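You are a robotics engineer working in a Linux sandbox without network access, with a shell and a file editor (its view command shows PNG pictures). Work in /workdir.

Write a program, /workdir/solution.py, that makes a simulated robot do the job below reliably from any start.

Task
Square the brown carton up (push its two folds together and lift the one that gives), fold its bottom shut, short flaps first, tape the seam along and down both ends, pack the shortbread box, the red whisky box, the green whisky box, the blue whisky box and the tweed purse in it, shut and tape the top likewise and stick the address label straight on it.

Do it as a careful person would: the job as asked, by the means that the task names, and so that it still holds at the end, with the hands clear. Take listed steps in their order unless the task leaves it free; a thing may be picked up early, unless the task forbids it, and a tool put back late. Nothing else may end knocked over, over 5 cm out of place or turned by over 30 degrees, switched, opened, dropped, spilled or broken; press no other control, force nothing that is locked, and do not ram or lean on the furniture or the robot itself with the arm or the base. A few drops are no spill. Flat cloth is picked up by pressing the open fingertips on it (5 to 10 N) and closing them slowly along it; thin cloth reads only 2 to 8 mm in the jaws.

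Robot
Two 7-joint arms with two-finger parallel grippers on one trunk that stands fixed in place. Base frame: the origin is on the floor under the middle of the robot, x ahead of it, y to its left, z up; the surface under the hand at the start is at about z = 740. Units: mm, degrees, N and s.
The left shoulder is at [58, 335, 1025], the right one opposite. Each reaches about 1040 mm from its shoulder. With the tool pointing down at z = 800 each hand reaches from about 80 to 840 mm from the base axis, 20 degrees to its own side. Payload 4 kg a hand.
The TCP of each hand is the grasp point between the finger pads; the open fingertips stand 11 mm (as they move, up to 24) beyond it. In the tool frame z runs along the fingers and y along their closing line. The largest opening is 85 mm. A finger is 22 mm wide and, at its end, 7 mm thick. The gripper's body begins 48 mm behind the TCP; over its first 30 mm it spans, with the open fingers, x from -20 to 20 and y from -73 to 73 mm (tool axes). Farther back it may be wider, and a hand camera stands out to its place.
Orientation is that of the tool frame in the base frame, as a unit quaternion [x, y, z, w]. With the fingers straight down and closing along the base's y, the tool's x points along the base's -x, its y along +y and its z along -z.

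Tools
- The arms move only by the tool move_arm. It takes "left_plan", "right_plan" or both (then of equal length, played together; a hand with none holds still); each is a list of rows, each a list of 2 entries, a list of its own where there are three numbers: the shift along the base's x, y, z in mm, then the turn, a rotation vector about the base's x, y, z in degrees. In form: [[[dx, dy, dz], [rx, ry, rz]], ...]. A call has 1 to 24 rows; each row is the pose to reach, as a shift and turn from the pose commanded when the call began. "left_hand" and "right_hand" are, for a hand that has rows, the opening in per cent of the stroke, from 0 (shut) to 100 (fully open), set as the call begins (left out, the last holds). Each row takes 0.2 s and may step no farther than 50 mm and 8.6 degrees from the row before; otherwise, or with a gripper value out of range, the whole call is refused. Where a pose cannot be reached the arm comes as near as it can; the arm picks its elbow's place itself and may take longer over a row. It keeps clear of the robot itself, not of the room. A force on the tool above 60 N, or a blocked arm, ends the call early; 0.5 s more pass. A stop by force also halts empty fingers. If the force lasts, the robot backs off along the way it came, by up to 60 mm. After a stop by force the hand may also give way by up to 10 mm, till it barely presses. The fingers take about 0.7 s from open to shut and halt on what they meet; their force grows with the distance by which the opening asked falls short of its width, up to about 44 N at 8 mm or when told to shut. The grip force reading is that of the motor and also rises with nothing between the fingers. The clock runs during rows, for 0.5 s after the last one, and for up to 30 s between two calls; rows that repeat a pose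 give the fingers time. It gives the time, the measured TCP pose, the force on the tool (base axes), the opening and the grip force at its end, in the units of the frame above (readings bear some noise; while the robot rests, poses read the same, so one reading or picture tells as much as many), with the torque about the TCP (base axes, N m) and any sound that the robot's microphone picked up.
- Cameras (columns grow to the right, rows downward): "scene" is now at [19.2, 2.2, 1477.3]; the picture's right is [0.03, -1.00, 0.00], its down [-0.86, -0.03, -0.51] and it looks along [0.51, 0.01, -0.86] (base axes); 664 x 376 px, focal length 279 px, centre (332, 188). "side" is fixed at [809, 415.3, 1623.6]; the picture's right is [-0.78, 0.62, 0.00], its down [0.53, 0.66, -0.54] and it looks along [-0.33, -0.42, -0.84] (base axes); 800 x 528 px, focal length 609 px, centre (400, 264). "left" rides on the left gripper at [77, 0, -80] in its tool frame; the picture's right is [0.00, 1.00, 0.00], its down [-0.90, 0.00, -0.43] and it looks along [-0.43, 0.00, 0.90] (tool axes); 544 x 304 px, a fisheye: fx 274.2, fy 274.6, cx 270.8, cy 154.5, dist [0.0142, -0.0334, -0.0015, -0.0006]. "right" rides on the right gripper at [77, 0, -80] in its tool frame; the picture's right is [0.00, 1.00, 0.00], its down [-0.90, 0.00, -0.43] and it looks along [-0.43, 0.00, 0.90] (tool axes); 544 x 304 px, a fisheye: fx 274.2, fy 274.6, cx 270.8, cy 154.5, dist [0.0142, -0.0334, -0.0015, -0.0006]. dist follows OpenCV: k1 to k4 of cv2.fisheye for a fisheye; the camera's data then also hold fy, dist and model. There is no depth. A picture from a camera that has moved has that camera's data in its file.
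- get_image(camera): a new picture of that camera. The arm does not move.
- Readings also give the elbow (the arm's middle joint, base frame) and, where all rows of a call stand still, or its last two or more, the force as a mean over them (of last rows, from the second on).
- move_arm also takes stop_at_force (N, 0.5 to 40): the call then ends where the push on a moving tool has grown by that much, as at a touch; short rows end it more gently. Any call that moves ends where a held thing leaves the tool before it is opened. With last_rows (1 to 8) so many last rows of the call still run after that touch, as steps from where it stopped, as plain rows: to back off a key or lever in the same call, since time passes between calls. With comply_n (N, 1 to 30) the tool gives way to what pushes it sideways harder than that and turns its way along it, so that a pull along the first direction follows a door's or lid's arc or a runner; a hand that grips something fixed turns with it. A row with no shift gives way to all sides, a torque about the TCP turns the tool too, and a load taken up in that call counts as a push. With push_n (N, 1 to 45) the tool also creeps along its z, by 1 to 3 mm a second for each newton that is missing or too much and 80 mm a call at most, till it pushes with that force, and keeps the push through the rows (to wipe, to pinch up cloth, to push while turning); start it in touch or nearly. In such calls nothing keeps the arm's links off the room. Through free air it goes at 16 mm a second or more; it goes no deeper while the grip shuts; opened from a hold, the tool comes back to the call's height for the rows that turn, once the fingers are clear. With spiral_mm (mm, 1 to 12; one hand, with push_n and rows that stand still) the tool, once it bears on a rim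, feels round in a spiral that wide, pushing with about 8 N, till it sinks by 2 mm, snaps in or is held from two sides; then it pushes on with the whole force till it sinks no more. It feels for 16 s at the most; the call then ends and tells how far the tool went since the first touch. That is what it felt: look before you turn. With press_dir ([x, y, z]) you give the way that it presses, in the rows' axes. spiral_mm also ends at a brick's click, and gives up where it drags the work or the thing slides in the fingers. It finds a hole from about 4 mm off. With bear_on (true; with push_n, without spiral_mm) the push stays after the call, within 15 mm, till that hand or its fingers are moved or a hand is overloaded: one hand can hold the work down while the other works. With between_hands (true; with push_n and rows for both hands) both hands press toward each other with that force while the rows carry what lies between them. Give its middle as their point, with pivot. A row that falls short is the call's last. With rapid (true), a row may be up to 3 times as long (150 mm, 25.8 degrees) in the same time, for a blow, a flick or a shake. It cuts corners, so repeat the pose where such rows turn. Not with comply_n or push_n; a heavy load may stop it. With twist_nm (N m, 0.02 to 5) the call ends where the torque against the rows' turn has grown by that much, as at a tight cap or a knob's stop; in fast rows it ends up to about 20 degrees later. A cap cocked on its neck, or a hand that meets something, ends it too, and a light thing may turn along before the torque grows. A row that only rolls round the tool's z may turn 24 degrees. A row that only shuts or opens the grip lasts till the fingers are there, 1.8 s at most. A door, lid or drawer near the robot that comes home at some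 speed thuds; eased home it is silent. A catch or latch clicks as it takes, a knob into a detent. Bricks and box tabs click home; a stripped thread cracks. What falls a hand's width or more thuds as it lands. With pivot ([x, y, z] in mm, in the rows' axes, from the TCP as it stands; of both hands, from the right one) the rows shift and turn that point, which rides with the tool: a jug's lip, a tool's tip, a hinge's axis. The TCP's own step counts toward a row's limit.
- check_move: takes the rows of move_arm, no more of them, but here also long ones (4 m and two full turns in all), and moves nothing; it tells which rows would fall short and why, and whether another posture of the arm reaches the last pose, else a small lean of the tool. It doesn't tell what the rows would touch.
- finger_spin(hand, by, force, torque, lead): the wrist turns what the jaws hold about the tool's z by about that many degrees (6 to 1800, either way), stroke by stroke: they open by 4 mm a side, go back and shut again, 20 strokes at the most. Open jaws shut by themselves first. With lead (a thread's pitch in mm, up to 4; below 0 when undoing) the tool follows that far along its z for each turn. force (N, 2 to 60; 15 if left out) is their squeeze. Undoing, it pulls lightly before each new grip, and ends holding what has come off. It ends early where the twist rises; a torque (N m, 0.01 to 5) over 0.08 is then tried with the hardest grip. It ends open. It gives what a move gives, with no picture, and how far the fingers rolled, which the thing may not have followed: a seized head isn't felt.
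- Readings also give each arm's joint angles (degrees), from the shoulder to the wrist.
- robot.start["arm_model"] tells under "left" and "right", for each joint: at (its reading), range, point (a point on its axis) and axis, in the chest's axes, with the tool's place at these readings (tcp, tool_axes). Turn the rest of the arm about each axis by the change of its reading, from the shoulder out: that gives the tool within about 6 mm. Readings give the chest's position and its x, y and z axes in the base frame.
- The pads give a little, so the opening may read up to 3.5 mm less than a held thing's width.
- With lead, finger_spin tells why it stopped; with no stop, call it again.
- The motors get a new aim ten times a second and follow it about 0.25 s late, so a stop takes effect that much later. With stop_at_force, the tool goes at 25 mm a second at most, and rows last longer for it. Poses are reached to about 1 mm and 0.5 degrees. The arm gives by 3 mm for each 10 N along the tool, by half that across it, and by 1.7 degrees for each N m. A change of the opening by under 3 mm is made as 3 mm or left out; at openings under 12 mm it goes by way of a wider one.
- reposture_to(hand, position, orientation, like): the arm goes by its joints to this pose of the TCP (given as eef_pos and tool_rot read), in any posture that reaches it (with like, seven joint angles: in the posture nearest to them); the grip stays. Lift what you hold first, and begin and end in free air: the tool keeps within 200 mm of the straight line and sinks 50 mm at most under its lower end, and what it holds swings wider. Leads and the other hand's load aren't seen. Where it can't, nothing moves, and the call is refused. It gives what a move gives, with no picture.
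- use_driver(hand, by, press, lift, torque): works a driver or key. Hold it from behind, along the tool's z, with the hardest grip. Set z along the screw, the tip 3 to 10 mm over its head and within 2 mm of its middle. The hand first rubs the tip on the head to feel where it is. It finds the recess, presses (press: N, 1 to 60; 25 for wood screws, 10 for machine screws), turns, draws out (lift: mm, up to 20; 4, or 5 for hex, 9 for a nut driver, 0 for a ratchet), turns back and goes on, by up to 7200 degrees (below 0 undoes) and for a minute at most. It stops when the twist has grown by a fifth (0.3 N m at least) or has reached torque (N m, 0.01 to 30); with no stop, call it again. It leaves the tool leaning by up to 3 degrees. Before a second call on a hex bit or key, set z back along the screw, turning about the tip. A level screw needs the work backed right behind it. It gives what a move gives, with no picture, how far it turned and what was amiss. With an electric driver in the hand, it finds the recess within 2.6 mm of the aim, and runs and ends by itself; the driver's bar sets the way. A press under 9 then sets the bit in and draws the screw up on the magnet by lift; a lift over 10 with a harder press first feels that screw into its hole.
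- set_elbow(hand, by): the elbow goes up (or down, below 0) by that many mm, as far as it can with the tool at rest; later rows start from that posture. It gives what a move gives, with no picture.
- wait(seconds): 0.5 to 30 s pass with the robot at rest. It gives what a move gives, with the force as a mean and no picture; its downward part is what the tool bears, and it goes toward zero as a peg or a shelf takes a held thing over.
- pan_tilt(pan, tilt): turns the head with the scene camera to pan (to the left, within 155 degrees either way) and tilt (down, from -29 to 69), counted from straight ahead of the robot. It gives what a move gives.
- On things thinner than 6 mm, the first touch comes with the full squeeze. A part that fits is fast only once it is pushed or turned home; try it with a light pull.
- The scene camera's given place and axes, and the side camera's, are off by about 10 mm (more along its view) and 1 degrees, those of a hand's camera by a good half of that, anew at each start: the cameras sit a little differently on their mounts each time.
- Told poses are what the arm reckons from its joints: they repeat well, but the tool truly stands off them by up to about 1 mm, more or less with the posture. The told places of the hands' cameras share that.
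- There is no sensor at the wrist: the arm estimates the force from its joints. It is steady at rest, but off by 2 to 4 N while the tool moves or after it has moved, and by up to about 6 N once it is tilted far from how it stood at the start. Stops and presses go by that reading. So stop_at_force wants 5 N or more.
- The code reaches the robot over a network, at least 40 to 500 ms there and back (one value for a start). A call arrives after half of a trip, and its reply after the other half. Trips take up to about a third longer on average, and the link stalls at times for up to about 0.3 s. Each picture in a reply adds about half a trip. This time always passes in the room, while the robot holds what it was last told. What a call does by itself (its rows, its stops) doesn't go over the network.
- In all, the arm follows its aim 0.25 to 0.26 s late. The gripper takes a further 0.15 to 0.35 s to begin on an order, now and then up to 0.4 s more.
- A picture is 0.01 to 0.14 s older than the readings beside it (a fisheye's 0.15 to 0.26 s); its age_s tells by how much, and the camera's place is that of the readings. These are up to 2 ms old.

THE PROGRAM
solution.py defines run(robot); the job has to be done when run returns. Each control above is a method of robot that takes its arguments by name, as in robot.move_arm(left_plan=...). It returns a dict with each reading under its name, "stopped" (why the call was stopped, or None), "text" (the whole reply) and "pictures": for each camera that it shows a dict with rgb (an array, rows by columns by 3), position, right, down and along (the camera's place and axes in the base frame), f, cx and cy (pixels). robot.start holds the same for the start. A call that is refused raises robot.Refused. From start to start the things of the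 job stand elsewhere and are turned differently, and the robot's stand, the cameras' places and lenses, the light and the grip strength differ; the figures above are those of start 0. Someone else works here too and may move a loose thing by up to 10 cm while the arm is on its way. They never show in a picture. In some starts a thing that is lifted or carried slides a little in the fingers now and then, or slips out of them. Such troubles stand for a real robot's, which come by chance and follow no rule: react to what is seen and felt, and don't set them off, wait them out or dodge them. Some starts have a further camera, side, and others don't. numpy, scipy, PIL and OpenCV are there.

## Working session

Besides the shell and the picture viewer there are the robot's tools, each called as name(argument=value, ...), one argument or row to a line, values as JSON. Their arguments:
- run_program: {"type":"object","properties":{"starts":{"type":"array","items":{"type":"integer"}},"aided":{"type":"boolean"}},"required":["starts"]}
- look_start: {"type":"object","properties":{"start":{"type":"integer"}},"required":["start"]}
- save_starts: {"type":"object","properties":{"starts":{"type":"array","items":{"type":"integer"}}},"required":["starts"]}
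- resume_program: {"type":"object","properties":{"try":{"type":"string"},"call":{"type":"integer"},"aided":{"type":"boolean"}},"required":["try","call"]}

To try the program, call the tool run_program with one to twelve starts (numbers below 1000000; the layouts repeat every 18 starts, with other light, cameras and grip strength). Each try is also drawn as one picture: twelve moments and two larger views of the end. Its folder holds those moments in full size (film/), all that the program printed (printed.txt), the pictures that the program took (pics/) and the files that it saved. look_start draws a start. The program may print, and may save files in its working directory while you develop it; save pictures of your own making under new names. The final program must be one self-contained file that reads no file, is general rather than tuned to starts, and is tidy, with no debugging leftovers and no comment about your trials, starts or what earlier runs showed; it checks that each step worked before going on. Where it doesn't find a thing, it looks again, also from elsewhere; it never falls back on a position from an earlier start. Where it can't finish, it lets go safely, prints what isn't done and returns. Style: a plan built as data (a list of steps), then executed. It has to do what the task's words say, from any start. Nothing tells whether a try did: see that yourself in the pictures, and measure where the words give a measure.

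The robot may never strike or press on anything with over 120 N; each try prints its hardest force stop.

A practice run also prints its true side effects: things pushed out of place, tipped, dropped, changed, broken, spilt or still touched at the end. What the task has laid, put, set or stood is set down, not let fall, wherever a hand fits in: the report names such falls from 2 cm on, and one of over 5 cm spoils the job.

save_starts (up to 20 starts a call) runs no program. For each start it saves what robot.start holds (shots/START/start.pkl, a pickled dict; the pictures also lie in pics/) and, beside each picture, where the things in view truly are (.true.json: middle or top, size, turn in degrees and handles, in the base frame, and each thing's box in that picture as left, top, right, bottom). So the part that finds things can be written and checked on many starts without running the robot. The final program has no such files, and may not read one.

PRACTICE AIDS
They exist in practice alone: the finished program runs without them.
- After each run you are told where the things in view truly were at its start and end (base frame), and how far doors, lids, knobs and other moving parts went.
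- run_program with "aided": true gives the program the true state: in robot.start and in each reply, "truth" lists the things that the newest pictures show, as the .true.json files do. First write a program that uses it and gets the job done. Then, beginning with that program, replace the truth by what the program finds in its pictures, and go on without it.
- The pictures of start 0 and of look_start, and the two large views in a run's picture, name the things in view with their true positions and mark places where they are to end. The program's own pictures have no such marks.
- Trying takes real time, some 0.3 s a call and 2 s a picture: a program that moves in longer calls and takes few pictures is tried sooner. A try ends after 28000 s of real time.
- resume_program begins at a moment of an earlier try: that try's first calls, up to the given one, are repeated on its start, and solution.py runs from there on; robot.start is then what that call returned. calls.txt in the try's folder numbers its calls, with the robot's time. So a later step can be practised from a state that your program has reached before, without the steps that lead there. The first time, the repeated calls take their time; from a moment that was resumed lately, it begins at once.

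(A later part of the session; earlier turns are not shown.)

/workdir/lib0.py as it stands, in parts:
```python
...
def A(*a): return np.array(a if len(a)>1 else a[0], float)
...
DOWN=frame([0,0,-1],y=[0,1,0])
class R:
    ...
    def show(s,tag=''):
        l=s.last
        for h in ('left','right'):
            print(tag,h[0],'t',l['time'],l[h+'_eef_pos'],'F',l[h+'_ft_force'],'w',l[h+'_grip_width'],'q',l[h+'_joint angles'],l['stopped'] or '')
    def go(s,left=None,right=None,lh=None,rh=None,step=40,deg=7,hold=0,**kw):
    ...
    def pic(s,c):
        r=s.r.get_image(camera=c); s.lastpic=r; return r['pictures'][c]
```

```bash
cd /workdir; ls runs/ runs/002_start0 runs/002_start0/pics | tr '\n' ' '; sed -n '17,75p' runs/002_start0/printed.txt | cut -c1-220; head -8 runs/002_start0/calls.txt | cut -c1-250
```

```text
runs/: 002_start0  runs/002_start0: calls.txt film film.png pics printed.txt solution.py  runs/002_start0/pics: 000_left.json 000_left.png 000_right.json 000_right.png 000_scene.json 000_scene.png 000_side.json 000_side.png 002_right.json 002_right.png 004_right.json 004_right.png 007_right.json 007_right.png 009_right.json 009_right.png 011_right.json 011_right.png 015_right.json 015_right.png 017_right.json 017_right.png 019_right.json 019_right.png 022_right.json 022_right.png 024_right.json 024_right.png 026_right.json 026_right.png 029_right.json 029_right.png 031_right.json 031_right.png time: 2.0
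left_eef_pos: [491.0, 235.0, 1055.9]
left_tool_rot: [-0.001, 1.0, -0.001, 0.001]
left_ft_force: [0.4, 0.2, -0.7]
left_torque: [0.01, 0.08, 0.01]
left_grip_width: 85.2
left_gripper_force: 0.1
left_joint angles: [-19.3, 25.3, -49.1, 81.3, 19.0, 81.9, 150.2]
left_elbow: [223.0, 394.9, 1407.0]
right_eef_pos: [639.6, -149.8, 999.3]
right_tool_rot: [0.0, 0.958, 0.001, 0.286]
right_ft_force: [2.0, -0.6, 0.7]
right_torque: [0.16, 0.13, 0.05]
right_grip_width: 85.2
right_gripper_force: 0.0
right_joint angles: [-1.5, 29.0, -37.6, 93.7, 51.6, 42.2, 118.6]
right_elbow: [260.9, -342.0, 1395.1]
right joints allow a turn about the tool's z of: [360.0, -60.0]
chest position: [-0.1, 0.1, 1025.0]
chest axes: [[1.0, 0.0, 0.0], [0.0, 1.0, 0.0], [0.0, 0.0, 1.0]]
head pan, tilt: [1.7, 59.2]
dict_keys(['stopped', 'text', 'time', 'left_eef_pos', 'left_tool_rot', 'left_ft_force', 'left_torque', 'left_grip_width', 'left_gripper_force', 'left_joint angles', 'left_elbow', 'right_eef_pos', 'right_tool_rot', 'right
taken dict_keys(['stopped', 'text', 'taken', 'truth', 'pictures'])
 l t 3.5 [490.8, 234.9, 1055.9] F [0.7, 0.4, 0.5] w 85.2 q [-19.3, 25.3, -49.1, 81.3, 19.0, 81.8, 150.2] 
 r t 3.5 [720.4, -39.3, 950.2] F [0.7, -1.6, 0.3] w 85.2 q [14.5, 46.4, -32.4, 71.0, 56.5, 49.8, 115.8] 
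 l t 6.0 [491.0, 235.2, 1055.9] F [0.7, 1.1, 0.1] w 85.2 q [-19.4, 25.3, -49.1, 81.3, 19.0, 81.9, 150.3] 
 r t 6.0 [720.1, -228.7, 949.2] F [2.2, -0.5, 0.5] w 85.2 q [-9.6, 38.8, -35.5, 87.6, 54.2, 35.9, 127.8] 
 l t 7.9 [491.0, 235.1, 1055.9] F [-0.3, 1.8, 0.2] w 85.2 q [-19.4, 25.3, -49.1, 81.3, 19.0, 81.9, 150.3] 
 r t 7.9 [720.4, -230.8, 879.4] F [1.6, 0.6, -0.5] w 85.2 q [-5.9, 43.2, -28.3, 92.2, 64.4, 27.1, 116.2] 
 l t 9.8 [490.9, 235.2, 1056.0] F [-0.9, 2.2, 0.4] w 85.2 q [-19.4, 25.3, -49.1, 81.3, 19.0, 81.9, 150.3] 
 r t 9.8 [719.5, -40.2, 879.7] F [1.4, 0.4, -0.2] w 85.2 q [16.5, 50.2, -27.2, 76.1, 61.9, 41.8, 107.5] 
STOP stopped in row 2 (right hand): the arm was blocked; the commanded pose is now the measured one
STOP stopped in row 2 (right hand): the arm was blocked; the commanded pose is now the measured one
 l t 22.6 [490.9, 235.0, 1056.0] F [0.1, 0.7, 0.4] w 85.2 q [-19.4, 25.3, -49.1, 81.3, 19.0, 81.9, 150.3] 
 r t 22.6 [600.4, -320.3, 850.4] F [0.4, -0.4, -0.1] w 85.2 q [13.3, 48.4, -6.4, 78.4, 36.0, 68.3, 53.4] 
 l t 23.8 [490.8, 235.2, 1056.0] F [0.6, 1.1, -0.3] w 85.2 q [-19.4, 25.3, -49.1, 81.3, 19.0, 81.9, 150.3] 
 r t 23.8 [601.1, -320.1, 803.4] F [0.4, 0.7, 4.9] w 85.6 q [13.8, 52.7, -5.5, 79.4, 37.2, 63.9, 50.7] 
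 l t 25.3 [490.9, 235.1, 1055.9] F [0.6, 1.4, -0.6] w 85.2 q [-19.4, 25.3, -49.1, 81.3, 19.0, 81.9, 150.3] 
 r t 25.3 [479.5, -279.7, 831.3] F [2.9, 0.1, -0.7] w 85.2 q [21.6, 40.5, -6.6, 101.5, 36.8, 58.8, 37.4] 
 l t 28.0 [490.9, 235.1, 1055.9] F [1.0, 0.7, -0.2] w 85.2 q [-19.4, 25.3, -49.1, 81.3, 19.0, 81.9, 150.3] 
 r t 28.0 [710.5, -299.4, 869.7] F [0.9, 0.5, -1.6] w 85.2 q [13.9, 62.7, -6.1, 42.3, 34.0, 86.0, 67.0] 
{'name': 'brown carton', 'centre': [483.0, -17.0, 742.0], 'size': [220.0, 101.0, 4.0], 'yaw': -86.0, 'tilt': 0, 'foot_top_z': [740.0, 743.0]}
{'name': 'shortbread box', 'centre': [566.0, 215.0, 758.0], 'size': [110.0, 55.0, 36.0], 'yaw': -105.0, 'tilt': 0, 'foot_top_z': [740.0, 776.0]}
{'name': 'brown carton inside', 'top': [439.0, -21.0, 818.0], 'size': [208.0, 138.0], 'yaw': -86.0}
{'name': 'whisky box', 'centre': [333.0, 197.0, 758.0], 'size': [110.0, 36.0, 36.0], 'yaw': 94.0, 'tilt': 0, 'foot_top_z': [740.0, 776.0]}
{'name': 'whisky box', 'centre': [403.0, 183.0, 758.0], 'size': [110.0, 36.0, 36.0], 'yaw': -85.0, 'tilt': 0, 'foot_top_z': [740.0, 776.0]}
{'name': 'whisky box', 'centre': [678.0, 57.0, 758.0], 'size': [110.0, 36.0, 36.0], 'yaw': -149.0, 'tilt': 0, 'foot_top_z': [740.0, 776.0]}
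{'name': 'tweed purse', 'centre': [722.0, 212.0, 752.0], 'size': [90.0, 56.0, 24.0], 'yaw': 54.0, 'tilt': 0, 'foot_top_z': [740.0, 764.0]}
{'name': 'address label', 'centre': [710.0, -386.0, 815.0], 'size': [76.0, 114.0, 0.0], 'yaw': -101.0, 'tilt': 0, 'foot_top_z': [814.0, 816.0]}
{'name': 'label stand', 'centre': [735.0, -391.0, 777.0], 'size': [100.0, 118.0, 75.0], 'yaw': -101.0, 'tilt': 0, 'foot_top_z': [740.0, 815.0]}
{'name': 'brown carton right top flap', 'centre': [582.0, -195.0, 744.0], 'handles': [[612.0, -193.0, 744.0]], 'moves': 'turns', 'axis': [0.08, -1.0, 0.03], 'pivot': [544.0, -198.0, 744.0], 'now': -0.0, 'shut_open': [90.
{'name': 'brown carton back top flap', 'centre': [583.0, -160.0, 751.0], 'handles': [[613.0, -158.0, 751.0]], 'moves': 'turns', 'axis': [-0.08, 1.0, 0.0], 'pivot': [545.0, -163.0, 751.0], 'now': 0.0, 'shut_open': [90.0, 
{'name': 'red tape gun', 'centre': [477.0, -372.0, 769.0], 'size': [307.0, 125.0, 58.0], 'yaw': -4.0, 'tilt': 0, 'foot_top_z': [740.0, 798.0], 'handles': [[382.0, -382.0, 769.0]]}
{'name': 'leaflet', 'centre': [857.0, -92.0, 873.0], 'size': [420.0, 193.0, 265.0], 'yaw': -95.0, 'tilt': 0, 'foot_top_z': [740.0, 1005.0]}
{'name': 'oak stave', 'centre': [522.0, -491.0, 815.0], 'size': [34.0, 9.0, 140.0], 'yaw': -4.0, 'tilt': 0, 'foot_top_z': [745.0, 885.0]}
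{'name': 'brown carton back wall', 'centre': [495.0, -167.0, 751.0], 'moves': 'turns', 'axis': [-1.0, -0.08, 0.0], 'pivot': [503.0, -276.0, 749.0], 'now': 178.0, 'shut_open': [90.0, 0.0]}
{'name': 'oak stave', 'centre': [519.0, -528.0, 815.0], 'size': [34.0, 9.0, 140.0], 'yaw': -4.0, 'tilt': 0, 'foot_top_z': [745.0, 885.0]}
1 2.0 s move_arm
2 2.1 s get_image
3 3.5 s move_arm
4 3.6 s get_image
5 6.0 s move_arm
6 6.1 s get_image
7 7.9 s move_arm
8 8.0 s get_image
```

```bash
cd /workdir; cat > mont.py <<'E'
import sys,glob,os
from PIL import Image, ImageDraw
# mont.py out cols scale files...
out,cols,sc=sys.argv[1],int(sys.argv[2]),float(sys.argv[3]); fs=sys.argv[4:]
ims=[Image.open(f).convert('RGB') for f in fs]
w=int(max(i.width for i in ims)*sc); h=int(max(i.height for i in ims)*sc)
W=Image.new('RGB',(w*cols,h*((len(ims)+cols-1)//cols)))
for k,(f,i) in enumerate(zip(fs,ims)):
    i=i.resize((int(i.width*sc),int(i.height*sc)),Image.LANCZOS)
    ImageDraw.Draw(i).text((3,3),os.path.basename(f),fill=(255,255,0))
    W.paste(i,((k%cols)*w,(k//cols)*h))
W.save(out)
E
cd runs/002_start0/pics; python3 /workdir/mont.py /workdir/v/a.png 2 1.8 004_right.png 007_right.png 009_right.png 011_right.png; python3 /workdir/mont.py /workdir/v/b.png 2 1.6 015_right.png 017_right.png 019_right.png 022_right.png 024_right.png 026_right.png 029_right.png 031_right.png; cat ../calls.txt | tr '\n' ';'; sed -n 39p ../printed.txt
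```

```text
1 2.0 s move_arm;2 2.1 s get_image;3 3.5 s move_arm;4 3.6 s get_image;5 6.0 s move_arm;6 6.1 s get_image;7 7.9 s move_arm;8 8.0 s get_image;9 9.8 s move_arm;10 9.9 s get_image;11 12.1 s move_arm;12 13.0 s move_arm;13 13.1 s get_image;14 14.1 s move_arm;15 14.2 s get_image;16 16.6 s move_arm;17 16.7 s get_image;18 19.1 s move_arm;19 19.2 s get_image;20 22.6 s move_arm;21 22.7 s get_image;22 23.8 s move_arm;23 23.8 s get_image;24 25.3 s move_arm;25 25.4 s get_image;26 28.0 s move_arm;27 28.1 s get_image;taken dict_keys(['stopped', 'text', 'taken', 'truth', 'pictures'])
```

View /workdir/v/a.png

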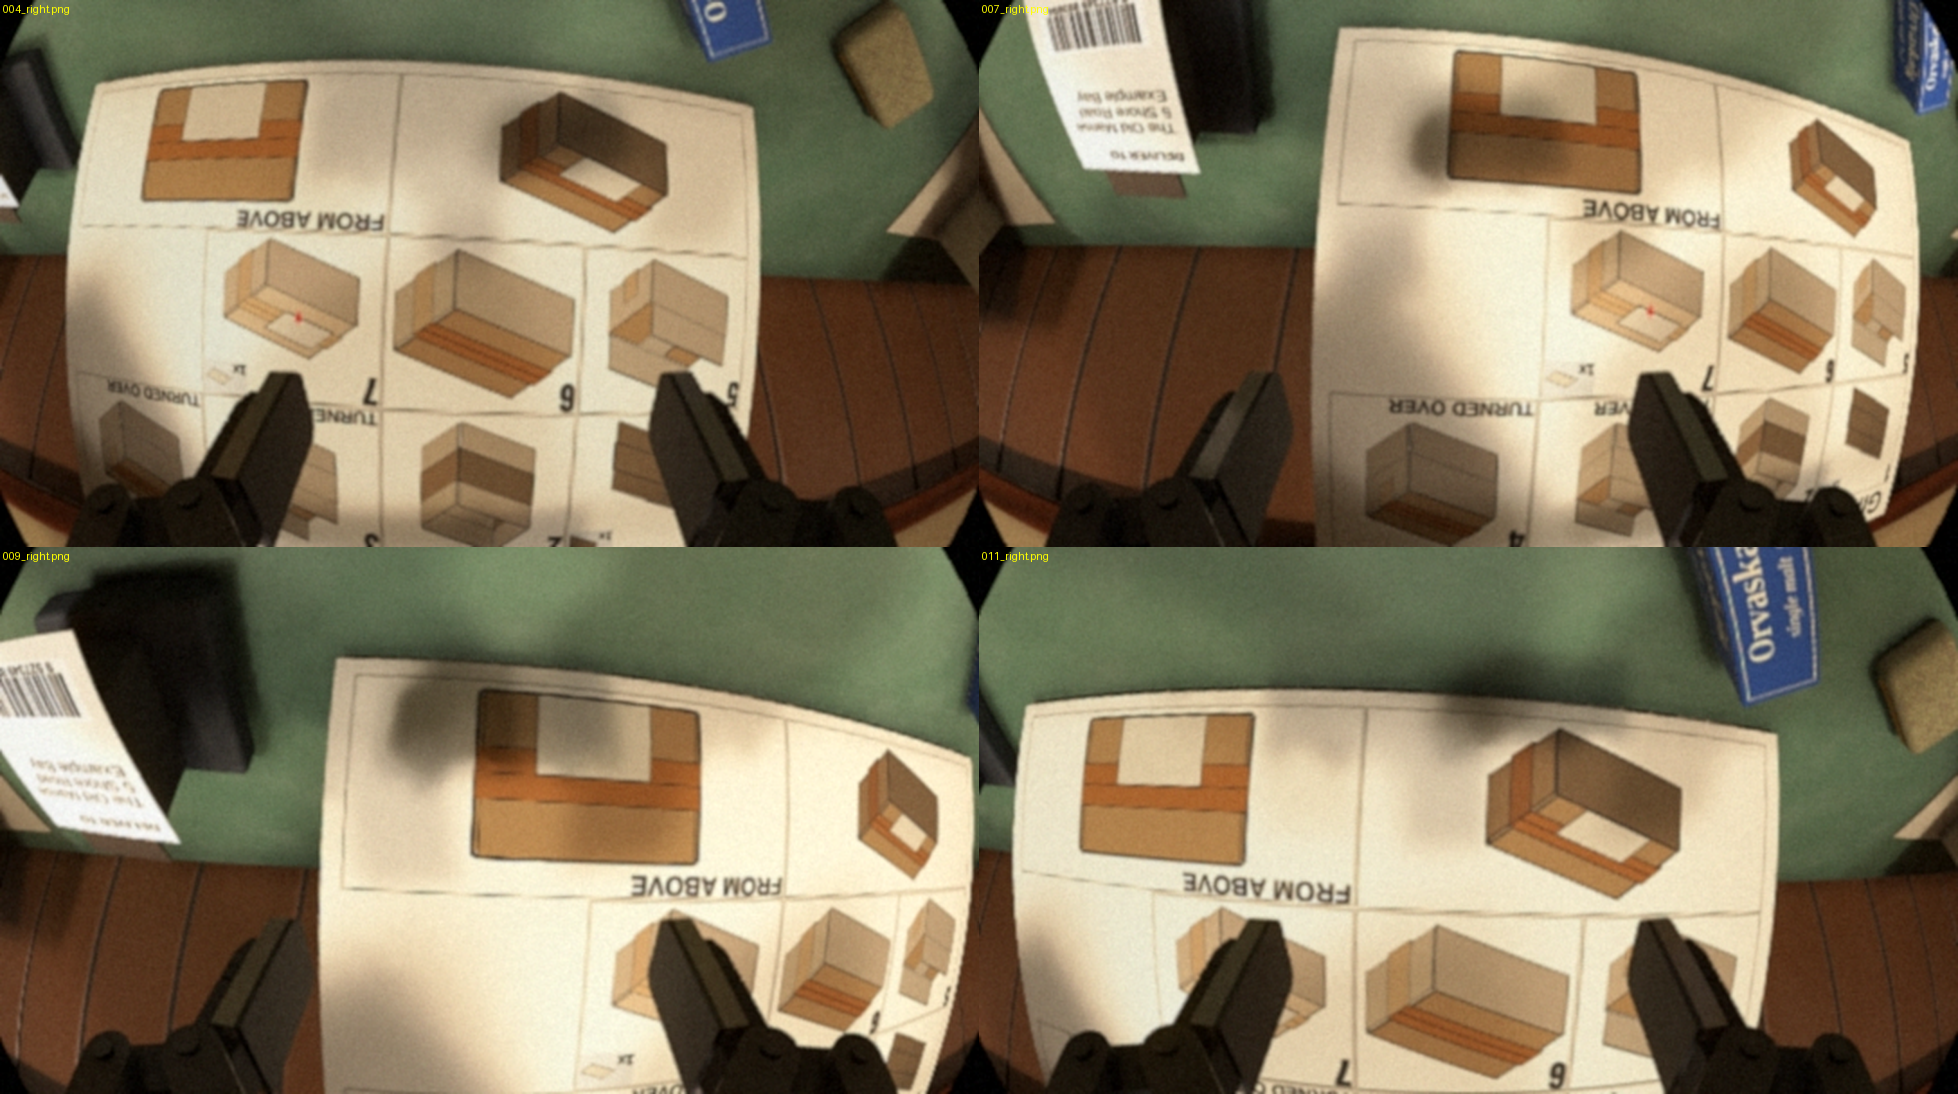

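View /workdir/v/b.png

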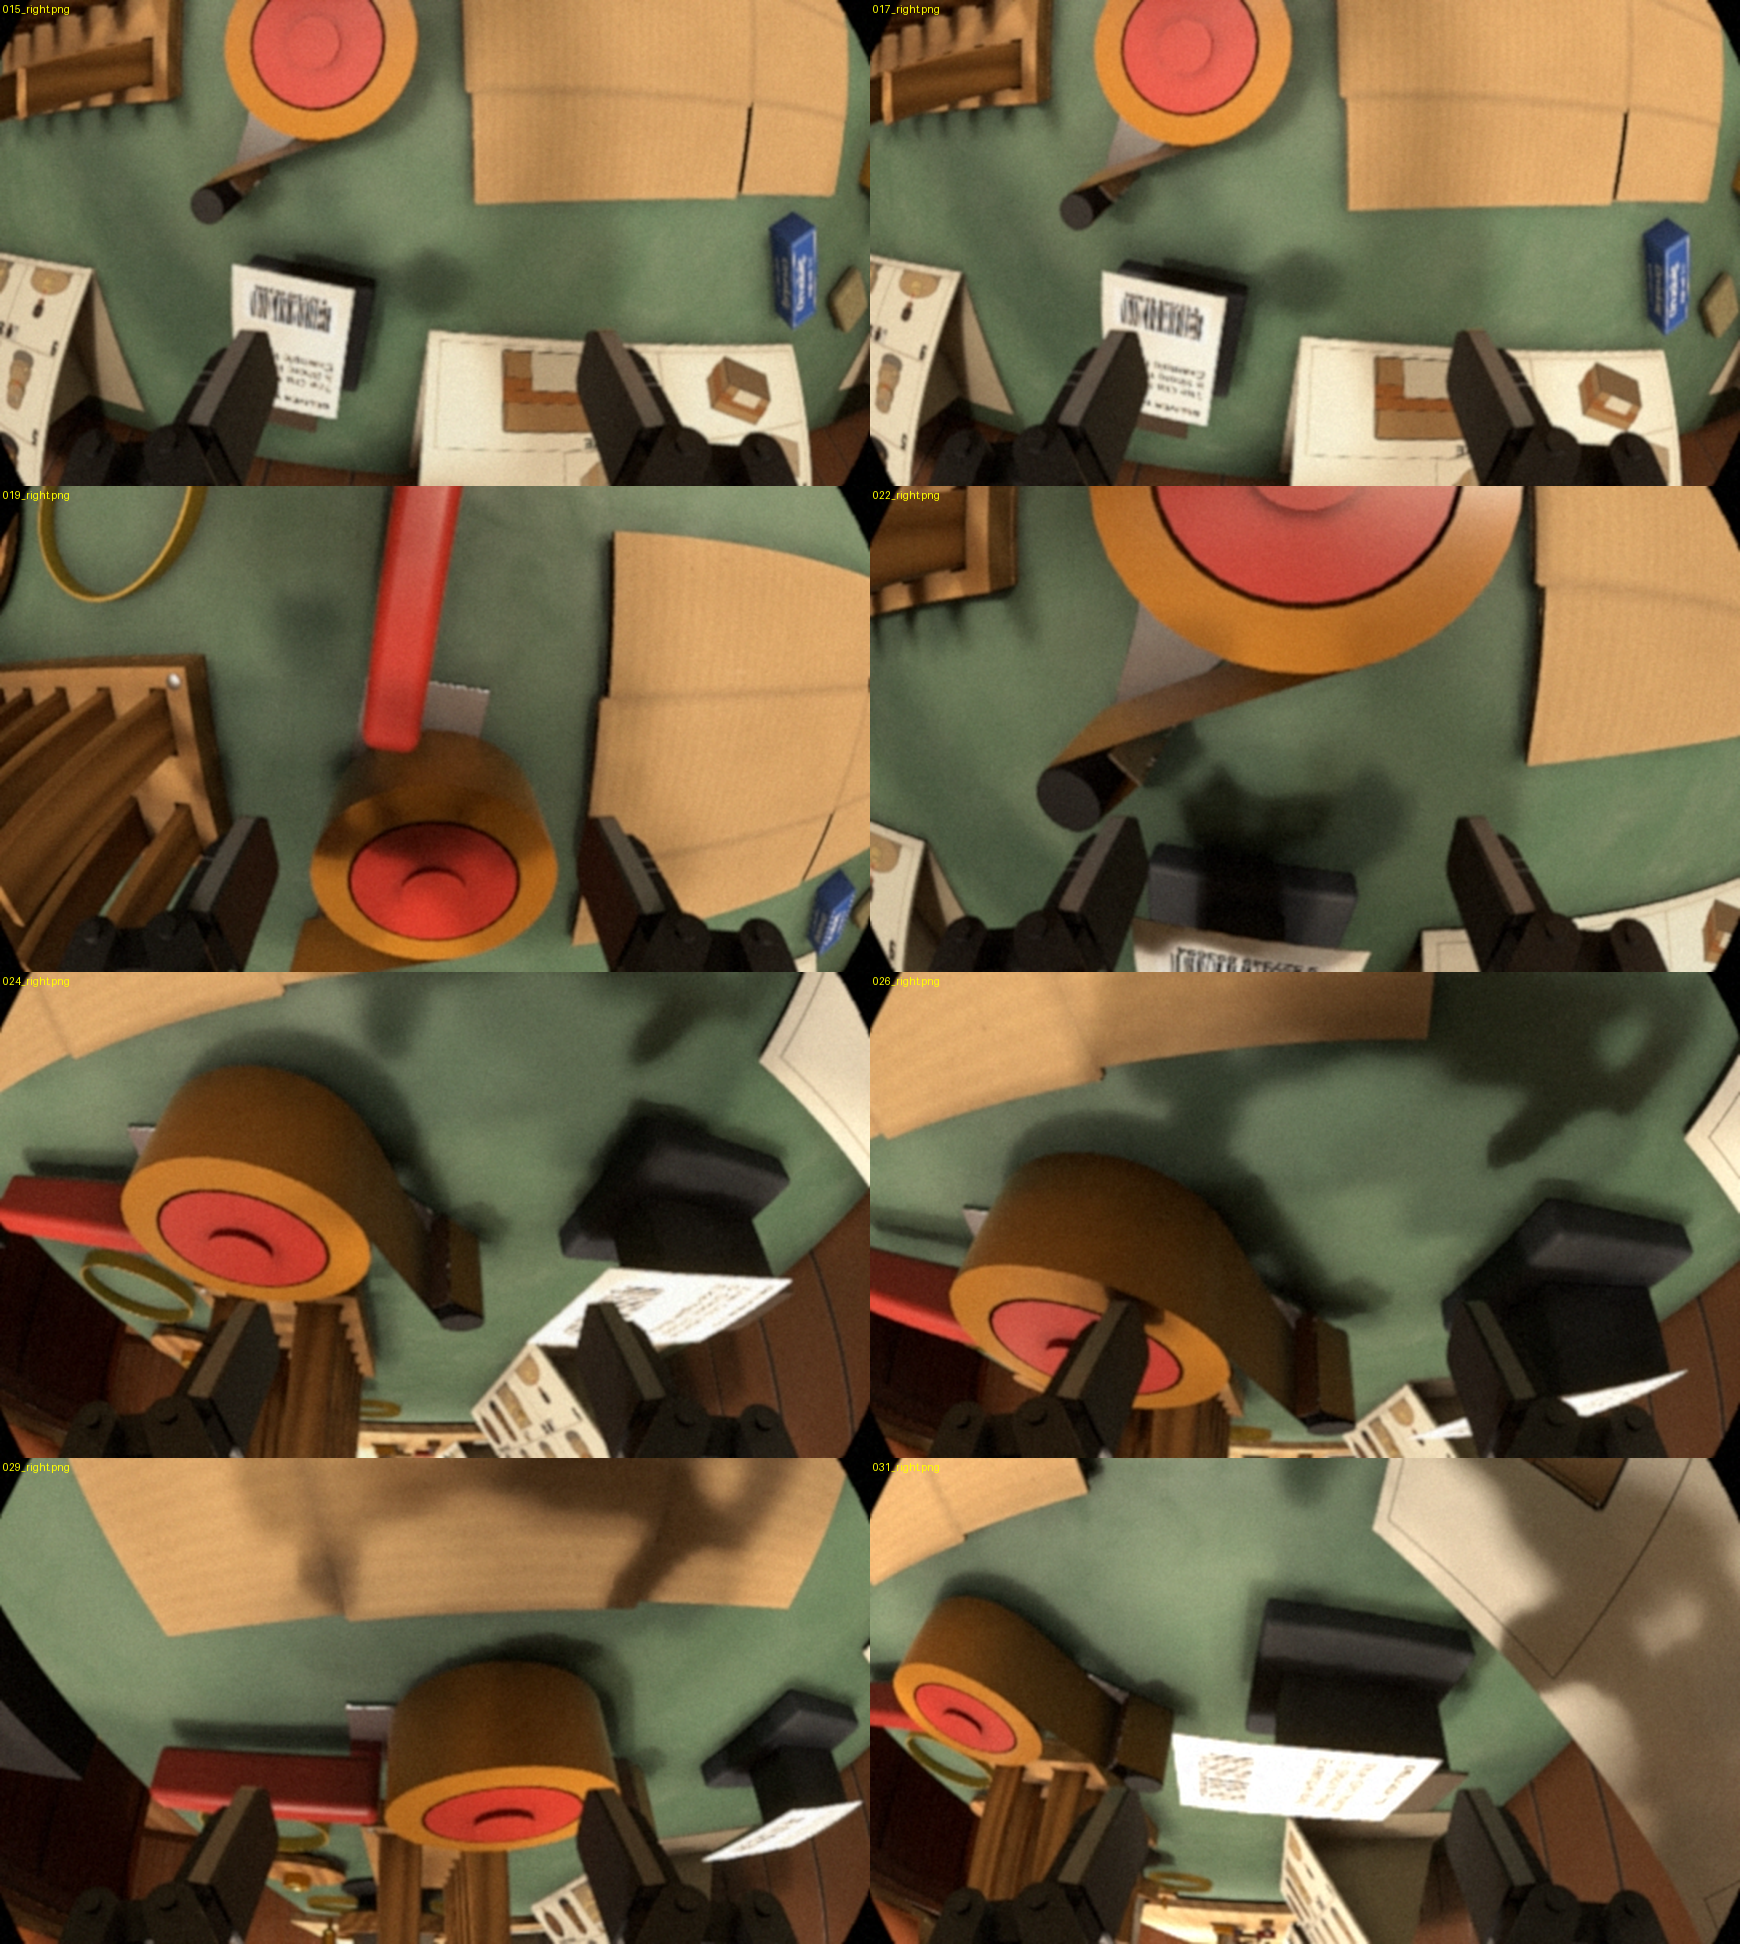

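```bash
cd /workdir; cat > camu.py <<'E'
import numpy as np, json, cv2
from PIL import Image
def load(png):
    c=json.load(open(png[:-4]+'.json')); c['rgb']=np.array(Image.open(png).convert('RGB'))
    for k in ('position','right','down','along'): c[k]=np.array(c[k],float)
    return c
def proj(c,P):
    d=np.asarray(P,float)-c['position']; x=d@c['right']; y=d@c['down']; z=d@c['along']
    if 'dist' in c:
        r=np.hypot(x,y)+1e-9; t=np.arctan2(r,z); k=c['dist']; td=t*(1+k[0]*t**2+k[1]*t**4+k[2]*t**6+k[3]*t**8)
        td=np.where(t>1.4,10,td)
        return np.stack([c['cx']+c['f']*td*x/r,c['cy']+c['fy']*td*y/r],-1)
    z=np.maximum(z,1e-3)
    return np.stack([c['cx']+c['f']*x/z,c['cy']+c['f']*y/z],-1)
def ray(c,uv):
    uv=np.asarray(uv,float); x=(uv[...,0]-c['cx'])/c['f']; y=(uv[...,1]-c['cy'])/c.get('fy',c['f'])
    if 'dist' in c:
        td=np.hypot(x,y)+1e-9; t=td.copy(); k=c['dist']
        for _ in range(20): t=td/(1+k[0]*t**2+k[1]*t**4+k[2]*t**6+k[3]*t**8)
        d=np.stack([np.sin(t)*x/td,np.sin(t)*y/td,np.cos(t)],-1)
    else: d=np.stack([x,y,np.ones_like(x)],-1)
    d=d@np.stack([c['right'],c['down'],c['along']]); return d/np.linalg.norm(d,axis=-1,keepdims=True)
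def onz(c,uv,z):
    d=ray(c,uv); return c['position']+d*((z-c['position'][2])/d[...,2])[...,None]
def plane(c,o,u,v,ur,vr,s,grid=0):
    # image columns along u, rows along v
    o,u,v=[np.array(a,float) for a in (o,u,v)]
    U,V=np.meshgrid(np.arange(ur[0],ur[1],1/s),np.arange(vr[0],vr[1],1/s))
    m=proj(c,o+U[...,None]*u+V[...,None]*v).astype(np.float32)
    im=cv2.remap(c['rgb'],m[...,0],m[...,1],cv2.INTER_CUBIC)
    if grid:
        for g in range(int(np.ceil(ur[0]/grid))*grid,int(ur[1]),grid):
            x=int((g-ur[0])*s); im[:,x]=im[:,x]//2+np.array([0,120,120],np.uint8); cv2.putText(im,str(g),(x+2,12),0,0.4,(255,255,0))
        for g in range(int(np.ceil(vr[0]/grid))*grid,int(vr[1]),grid):
            y=int((g-vr[0])*s); im[y]=im[y]//2+np.array([0,120,120],np.uint8); cv2.putText(im,str(g),(2,y-2),0,0.4,(255,255,0))
    return im
def gam(im,g=0.6): return (255*(im/255.)**g).astype(np.uint8)
def save(f,im): Image.fromarray(im).save(f)
E
python3 -c "
from camu import *
ims=[]
for n in ('015','022'):
    c=load(f'runs/002_start0/pics/{n}_right.png'); c['rgb']=gam(c['rgb']); print(c['position'])
    ims.append(np.hstack([plane(c,[0,0,z],[1,0,0],[0,-1,0],(460,660),(280,450),4,20) for z in (798,742)]))
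save('v/a.png',np.vstack(ims))
"; ls runs/002_start0/film
```

```text
[ 526.4 -297.4 1031.4]
[ 542.8 -359.8  900.6]
00_0s.png
01_0s.png
02_6s.png
03_6s.png
04_12s.png
05_12s.png
06_19s.png
07_19s.png
08_25s.png
09_25s.png
10_28s.png
11_28s.png
```

View /workdir/v/a.png

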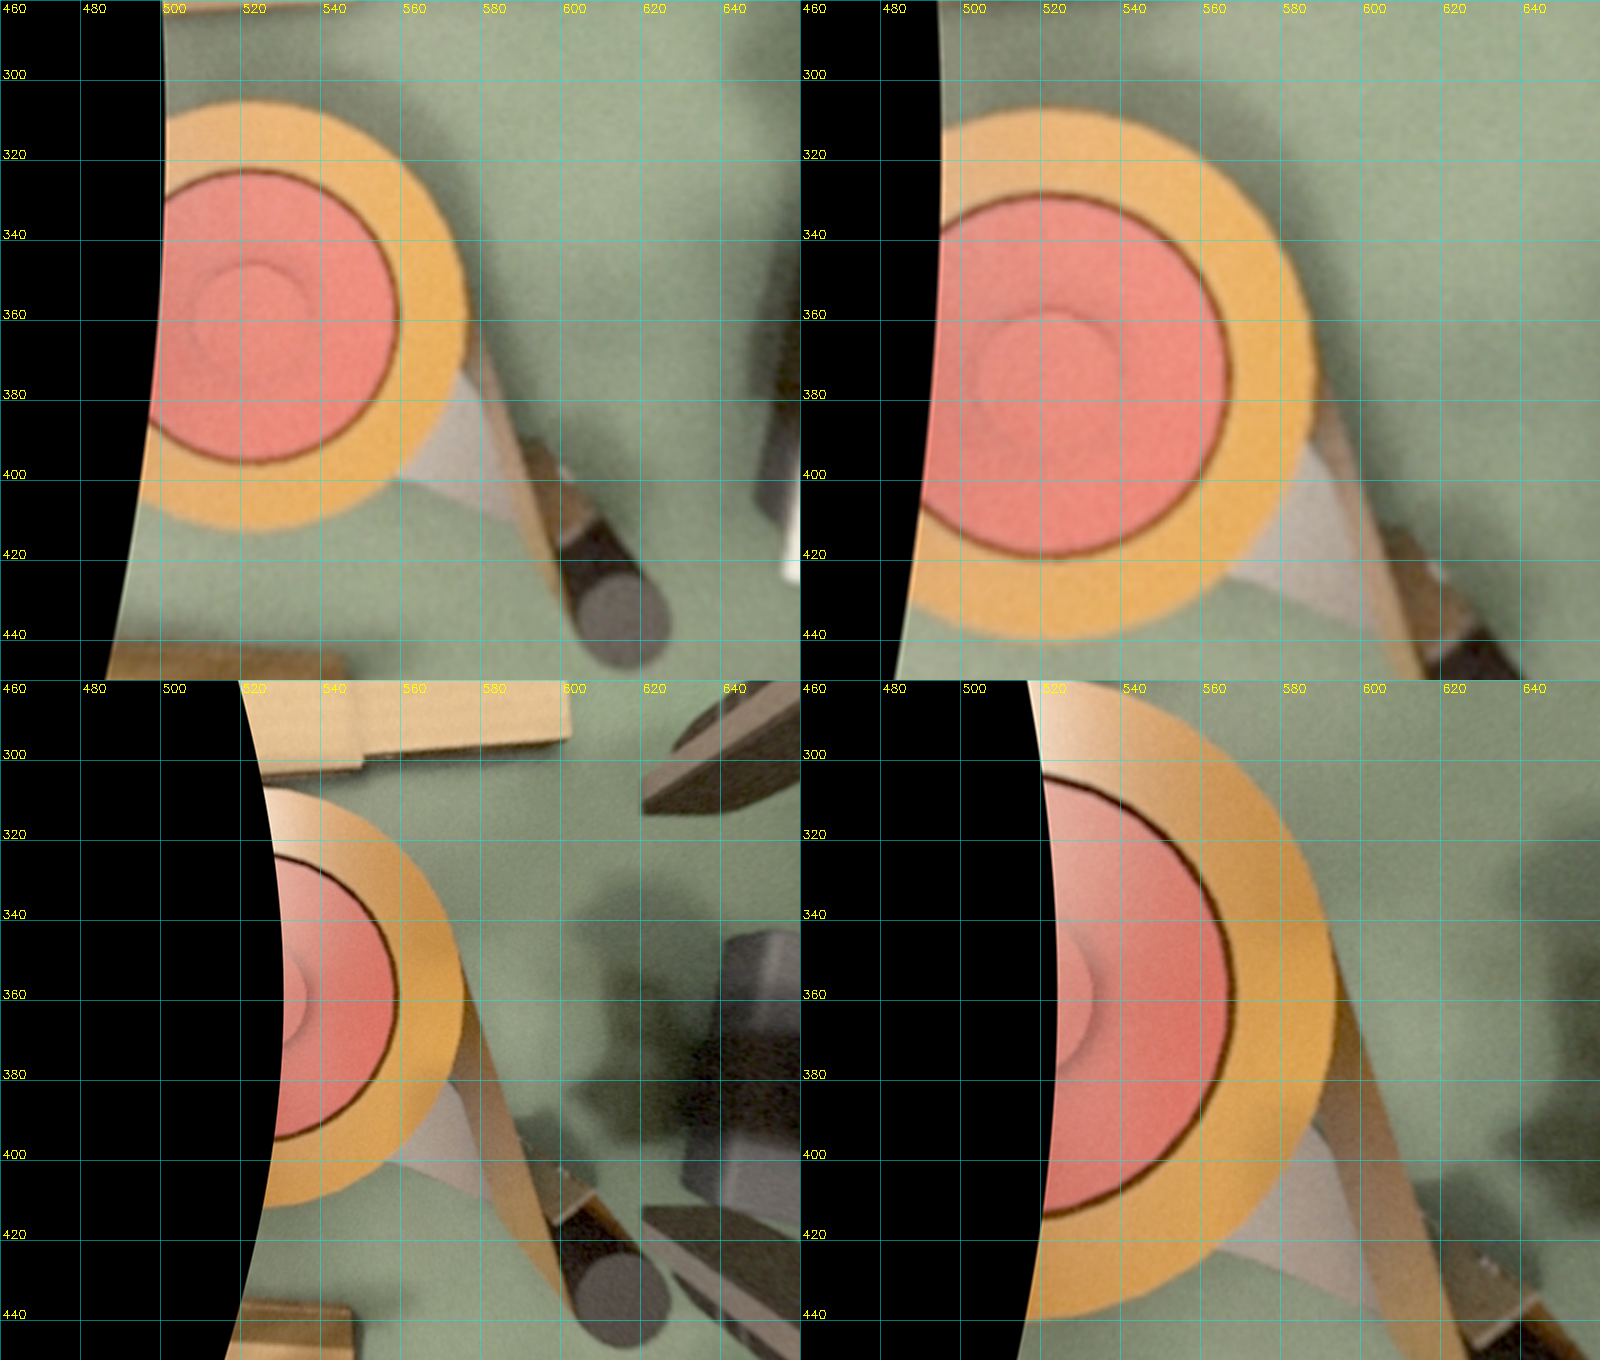

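View /workdir/runs/002_start0/film.png

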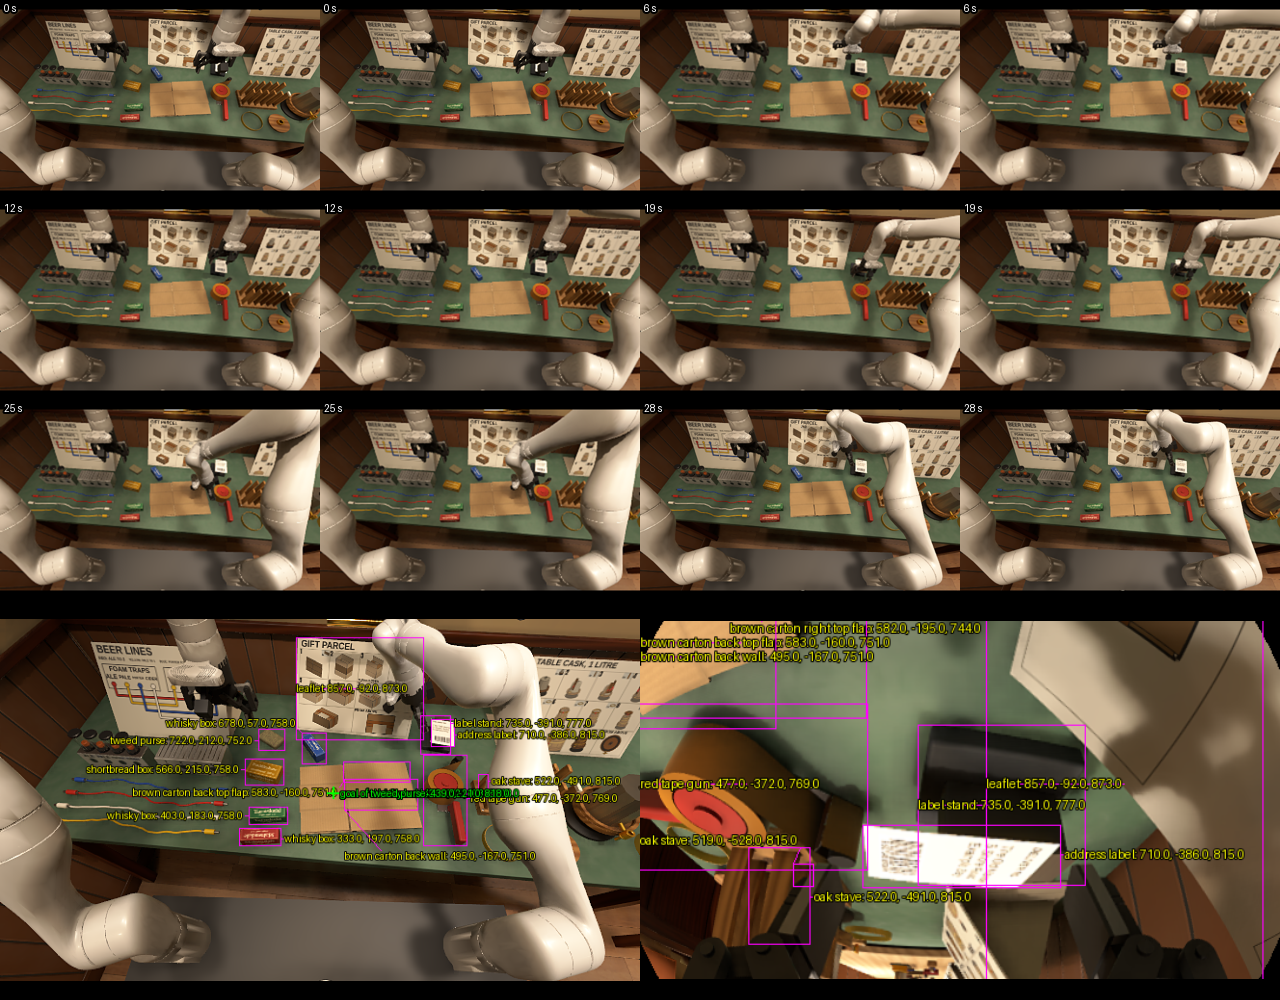

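```bash
cd /workdir; cat > kin.py <<'E'
import numpy as np, pickle
from scipy.spatial.transform import Rotation as Rot
np.set_printoptions(precision=1, suppress=True, linewidth=160)
M=pickle.load(open('/workdir/shots/0/start.pkl','rb'))['arm_model']
def rod(a,t):
    K=np.array([[0,-a[2],a[1]],[a[2],0,-a[0]],[-a[1],a[0],0]]); return np.eye(3)+np.sin(t)*K+(1-np.cos(t))*K@K
def fk(h,q):
    m=M[h]; R=np.eye(3); p=np.array([0,0,1025.]); P=[];Ax=[]
    for i in range(7):
        a=np.array(m['axis'][i]); a/=np.linalg.norm(a); o=np.array(m['point'][i])
        P.append(R@o+p); Ax.append(R@a)
        r=rod(a,np.radians(q[i]-m['at'][i])); p=p+R@(o-r@o); R=R@r
    return R@np.array(m['tcp'])+p, R@np.array(m['tool_axes']).T, np.array(P), np.array(Ax)
LO=np.array([-175,-126,-175,2,-175,-117,-175.]); HI=np.array([175,126,175,145,175,117,175.])
def ik(h,p,R,q0,n=60,pull=0.0,qref=None):
    q=np.array(q0,float)
    for it in range(n):
        t,T,P,Ax=fk(h,q)
        e=np.r_[(p-t)/300,Rot.from_matrix(R@T.T).as_rotvec()]
        J=np.vstack([np.cross(Ax,t-P).T/300,Ax.T])
        Ji=J.T@np.linalg.inv(J@J.T+1e-3*np.eye(6))
        dq=Ji@e
        if pull and it<n-10:
            mid=(LO+HI)/2; half=(HI-LO)/2
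            g=-((q-mid)/half)**7*3
            if qref is not None: g=g+np.radians(qref-q)*0.5
            dq+=pull*(np.eye(7)-Ji@J)@g
        dq=np.degrees(dq); dq*=min(1,15/np.abs(dq).max())
        q=np.clip(q+dq,LO,HI)
        if not pull and np.abs(e).max()<1e-4: break
    t,T,P,Ax=fk(h,q)
    return q,np.linalg.norm(p-t),np.degrees(Rot.from_matrix(R@T.T).magnitude())
E
python3 -c "
from kin import *
from lib0 import *
for h in M:
    t,T,P,Ax=fk(h,np.zeros(7)); print(h,t,'\n',T.round(2),'\n',np.c_[P,Ax])
print(fk('right',[13.3, 48.4, -6.4, 78.4, 36.0, 68.3, 53.4])[0], fk('right',[14.5, 46.4, -32.4, 71.0, 56.5, 49.8, 115.8])[0])
q=[16.5, 50.2, -27.2, 76.1, 61.9, 41.8, 107.5]
HI[6]=400
for p in ([600,-300,950],[720,-386,870],[560,-360,850]):
    q,e,a=ik('right',A(p),DOWN,q); print(q,e,a)
"
```

```text
left [  60.1  328.8 2069.7] 
 [[-1.  0.  0.]
 [-0. -1.  0.]
 [ 0.  0.  1.]] 
 [[  60.   330.   896.6    0.     0.    -1. ]
 [  60.   335.4 1025.    -0.     1.     0. ]
 [  60.   341.8 1235.4    0.     0.     1. ]
 [  60.   335.4 1445.8   -0.     1.    -0. ]
 [  60.   329.1 1654.2    0.     0.     1. ]
 [  60.   328.9 1760.2   -0.     1.    -0. ]
 [  60.1  328.8 1927.7    0.     0.     1. ]]
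right [  60.1 -328.5 2069.6] 
 [[-1. -0. -0.]
 [ 0. -1. -0.]
 [-0. -0.  1.]] 
 [[  60.  -330.   896.6    0.     0.     1. ]
 [  60.  -335.3 1025.     0.     1.     0. ]
 [  60.1 -341.8 1235.4    0.    -0.    -1. ]
 [  60.  -335.3 1445.7    0.     1.     0. ]
 [  60.  -329.  1654.1    0.     0.    -1. ]
 [  60.  -328.8 1760.1    0.     1.     0. ]
 [  60.  -328.6 1927.6    0.     0.    -1. ]]
[ 600.3 -320.2  850.2] [720.6 -39.4 950.6]
[-20.7  43.9 -47.4  73.1  31.7  76.2 154.1] 2.6981523736438504e-05 6.241660776830447e-06
[-17.6  63.3 -42.6  44.   37.6  82.3 169.2] 1.7241861561607616e-05 3.910021337184975e-06
[-29.7  46.6 -45.5  90.3  37.1  59.1 153.5] 3.052732630568208e-07 9.316050266993543e-08
```

```bash
cd /workdir; cat > t2.py <<'E'
def run(robot):
    r=R(robot); print(list(robot.start)); r.show('s')
    print(robot.start['right_elbow'])
    print(robot.check_move(right_plan=[[[120,-86,-80],[0,0,0]]])['text'])
    x=r.go(right=([720,-386,870],DOWN)); print(x['text'])
    robot.pan_tilt(pan=-30,tilt=20); r.pic('scene'); r.pic('side')
    robot.pan_tilt(pan=10,tilt=10); r.pic('scene')
    import os; print(os.getcwd(), os.path.exists('/workdir/kin.py'))
E
cat lib0.py t2.py > solution.py
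```

```text
(no output)
```

resume_program(
  try="002_start0",
  call=11,
  aided=true,
)

```text
start 0: the program ran to its end; ended at 17 s after 7 calls; force stops 0; side effects: none; picture: runs/003_start0/film.png
truly, at the start (base frame, mm): brown carton middle [483.0, -17.0, 742.0], turned -86.0 degrees; shortbread box middle [566.0, 215.0, 758.0], turned -105.0 degrees; brown carton inside top [439.0, -21.0, 818.0], turned -86.0 degrees; whisky box middle [333.0, 197.0, 758.0], turned 94.0 degrees; whisky box middle [403.0, 183.0, 758.0], turned -85.0 degrees; whisky box middle [678.0, 57.0, 758.0], turned -149.0 degrees; tweed purse middle [722.0, 212.0, 752.0], turned 54.0 degrees; address label middle [710.0, -386.0, 815.0], turned -101.0 degrees; brown carton back bottom flap middle [406.0, -173.0, 751.0], turned to 0.0 degrees (shut 90.0, open 0.0); brown carton back wall middle [495.0, -167.0, 751.0], turned to 178.0 degrees (shut 90.0, open 0.0); blue connector middle [495.0, 341.0, 748.0], turned 176.0 degrees; red connector middle [445.0, 344.0, 748.0], turned 176.0 degrees; white connector middle [395.0, 347.0, 748.0], turned 176.0 degrees; brown carton back top flap middle [583.0, -160.0, 751.0], turned to 0.0 degrees (shut 90.0, open 0.0); yellow connector middle [348.0, 350.0, 748.0], turned 176.0 degrees; red tape gun middle [486.0, -361.0, 769.0], turned -9.0 degrees
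truly, at the end (base frame, mm): brown carton middle [483.0, -17.0, 742.0], turned -86.0 degrees; shortbread box middle [566.0, 215.0, 758.0], turned -105.0 degrees; brown carton inside top [439.0, -21.0, 818.0], turned -86.0 degrees; whisky box middle [333.0, 197.0, 758.0], turned 94.0 degrees; whisky box middle [403.0, 183.0, 758.0], turned -85.0 degrees; whisky box middle [678.0, 57.0, 758.0], turned -149.0 degrees; tweed purse middle [722.0, 212.0, 752.0], turned 54.0 degrees; address label middle [710.0, -386.0, 815.0], turned -101.0 degrees; red tape gun middle [486.0, -361.0, 769.0], turned -9.0 degrees; brown carton back top flap middle [583.0, -160.0, 751.0], turned to 0.0 degrees (shut 90.0, open 0.0); label stand middle [735.0, -391.0, 777.0], turned -101.0 degrees; oak stave middle [522.0, -491.0, 815.0], turned -4.0 degrees; brown carton back wall middle [495.0, -167.0, 751.0], turned to 178.0 degrees (shut 90.0, open 0.0); oak stave middle [458.0, -487.0, 815.0], turned -4.0 degrees; oak stave middle [519.0, -528.0, 815.0], turned -4.0 degrees; brown carton right bottom flap middle [413.0, -208.0, 744.0], turned to -0.0 degrees (shut 90.0, open 0.0)
truly, parts that move: brown carton back bottom flap turns from 90 (shut) to 0 (open) degrees: 0 at the start, 0 to 0 on the way, 0 at the end; brown carton back wall turns from 90 (shut) to 0 (open) degrees: 178 at the start, 178 to 178 on the way, 178 at the end; brown carton back top flap turns from 90 (shut) to 0 (open) degrees: 0 at the start, 0 to 0 on the way, 0 at the end; brown carton front top flap turns from 90 (shut) to 0 (open) degrees: 0 at the start, 0 to 0 on the way, 0 at the end; brown carton left top flap turns from 90 (shut) to 0 (open) degrees: 0 at the start, 0 to 0 on the way, 0 at the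 end; brown carton left wall turns from 90 (shut) to 0 (open) degrees: 2 at the start, 2 to 2 on the way, 2 at the end; brown carton right bottom flap turns from 90 (shut) to 0 (open) degrees: -0 at the start, -0 to -0 on the way, -0 at the end
['stopped', 'text', 'time', 'left_eef_pos', 'left_tool_rot', 'left_ft_force', 'left_torque', 'left_grip_width', 'left_gripper_force', 'left_joint angles', 'left_elbow', 'right_eef_pos', 'right_tool_rot', 'right_ft_force', 'right_torque', 'right_grip_width', 'right_gripper_force', 'right_joint angles', 'right_elbow', "right joints allow a turn about the tool's z of", 'the right forearm leant on something, up to 17 N', 'chest position', 'chest axes', 'head pan, tilt', 'truth', 'pictures', 'arm_model']
s l t 12.1 [490.6, 235.0, 1056.1] F [0.2, 0.6, -0.4] w 85.2 q [-19.3, 25.3, -49.1, 81.3, 19.0, 81.9, 150.3] 
s r t 12.1 [599.4, -298.9, 951.3] F [-0.6, 1.4, -1.6] w 85.2 q [-20.8, 43.5, -47.3, 73.5, 31.4, 75.6, 154.6] 
[324.9, -438.0, 1333.1]
every row is in reach
STOP stopped in row 2 (right hand): the arm was blocked (forearm on something outside); the commanded pose is now the measured one
time: 13.1
left_eef_pos: [490.9, 235.2, 1056.0]
left_tool_rot: [-0.001, 1.0, -0.001, 0.001]
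left_ft_force: [-0.2, 2.4, -1.3]
left_torque: [-0.34, -0.18, -0.02]
left_grip_width: 85.2
left_gripper_force: 0.1
left_joint angles: [-19.4, 25.3, -49.1, 81.3, 19.0, 81.9, 150.3]
left_elbow: [223.0, 394.9, 1407.0]
right_eef_pos: [604.2, -298.3, 951.0]
right_tool_rot: [-0.008, 1.0, -0.001, 0.006]
right_ft_force: [-0.7, 1.1, -1.2]
right_torque: [-0.39, -0.23, 0.1]
right_grip_width: 85.2
right_gripper_force: 0.0
right_joint angles: [-20.3, 43.8, -47.2, 72.9, 31.9, 75.6, 155.0]
right_elbow: [327.0, -437.0, 1331.9]
right joints allow a turn about the tool's z of: [360.0, -30.0]
the right forearm leant on something, up to 29 N
chest position: [-0.2, 0.2, 1025.0]
chest axes: [[1.0, 0.0, 0.0001], [0.0, 1.0, -0.0002], [-0.0001, 0.0002, 1.0]]
head pan, tilt: [1.7, 59.2]
stops so far: 1
stopped in row 2 (right hand): the arm was blocked (forearm on something outside); the commanded pose is now the measured one
/workdir/runs/003_start0 True
```

```bash
cd /workdir/runs/003_start0/pics; ls; python3 /workdir/mont.py /workdir/v/a.png 2 1.2 $(ls *scene.png | tail -2) $(ls *side.png | tail -1)
```

```text
018_scene.json
018_scene.png
019_side.json
019_side.png
021_scene.json
021_scene.png
```

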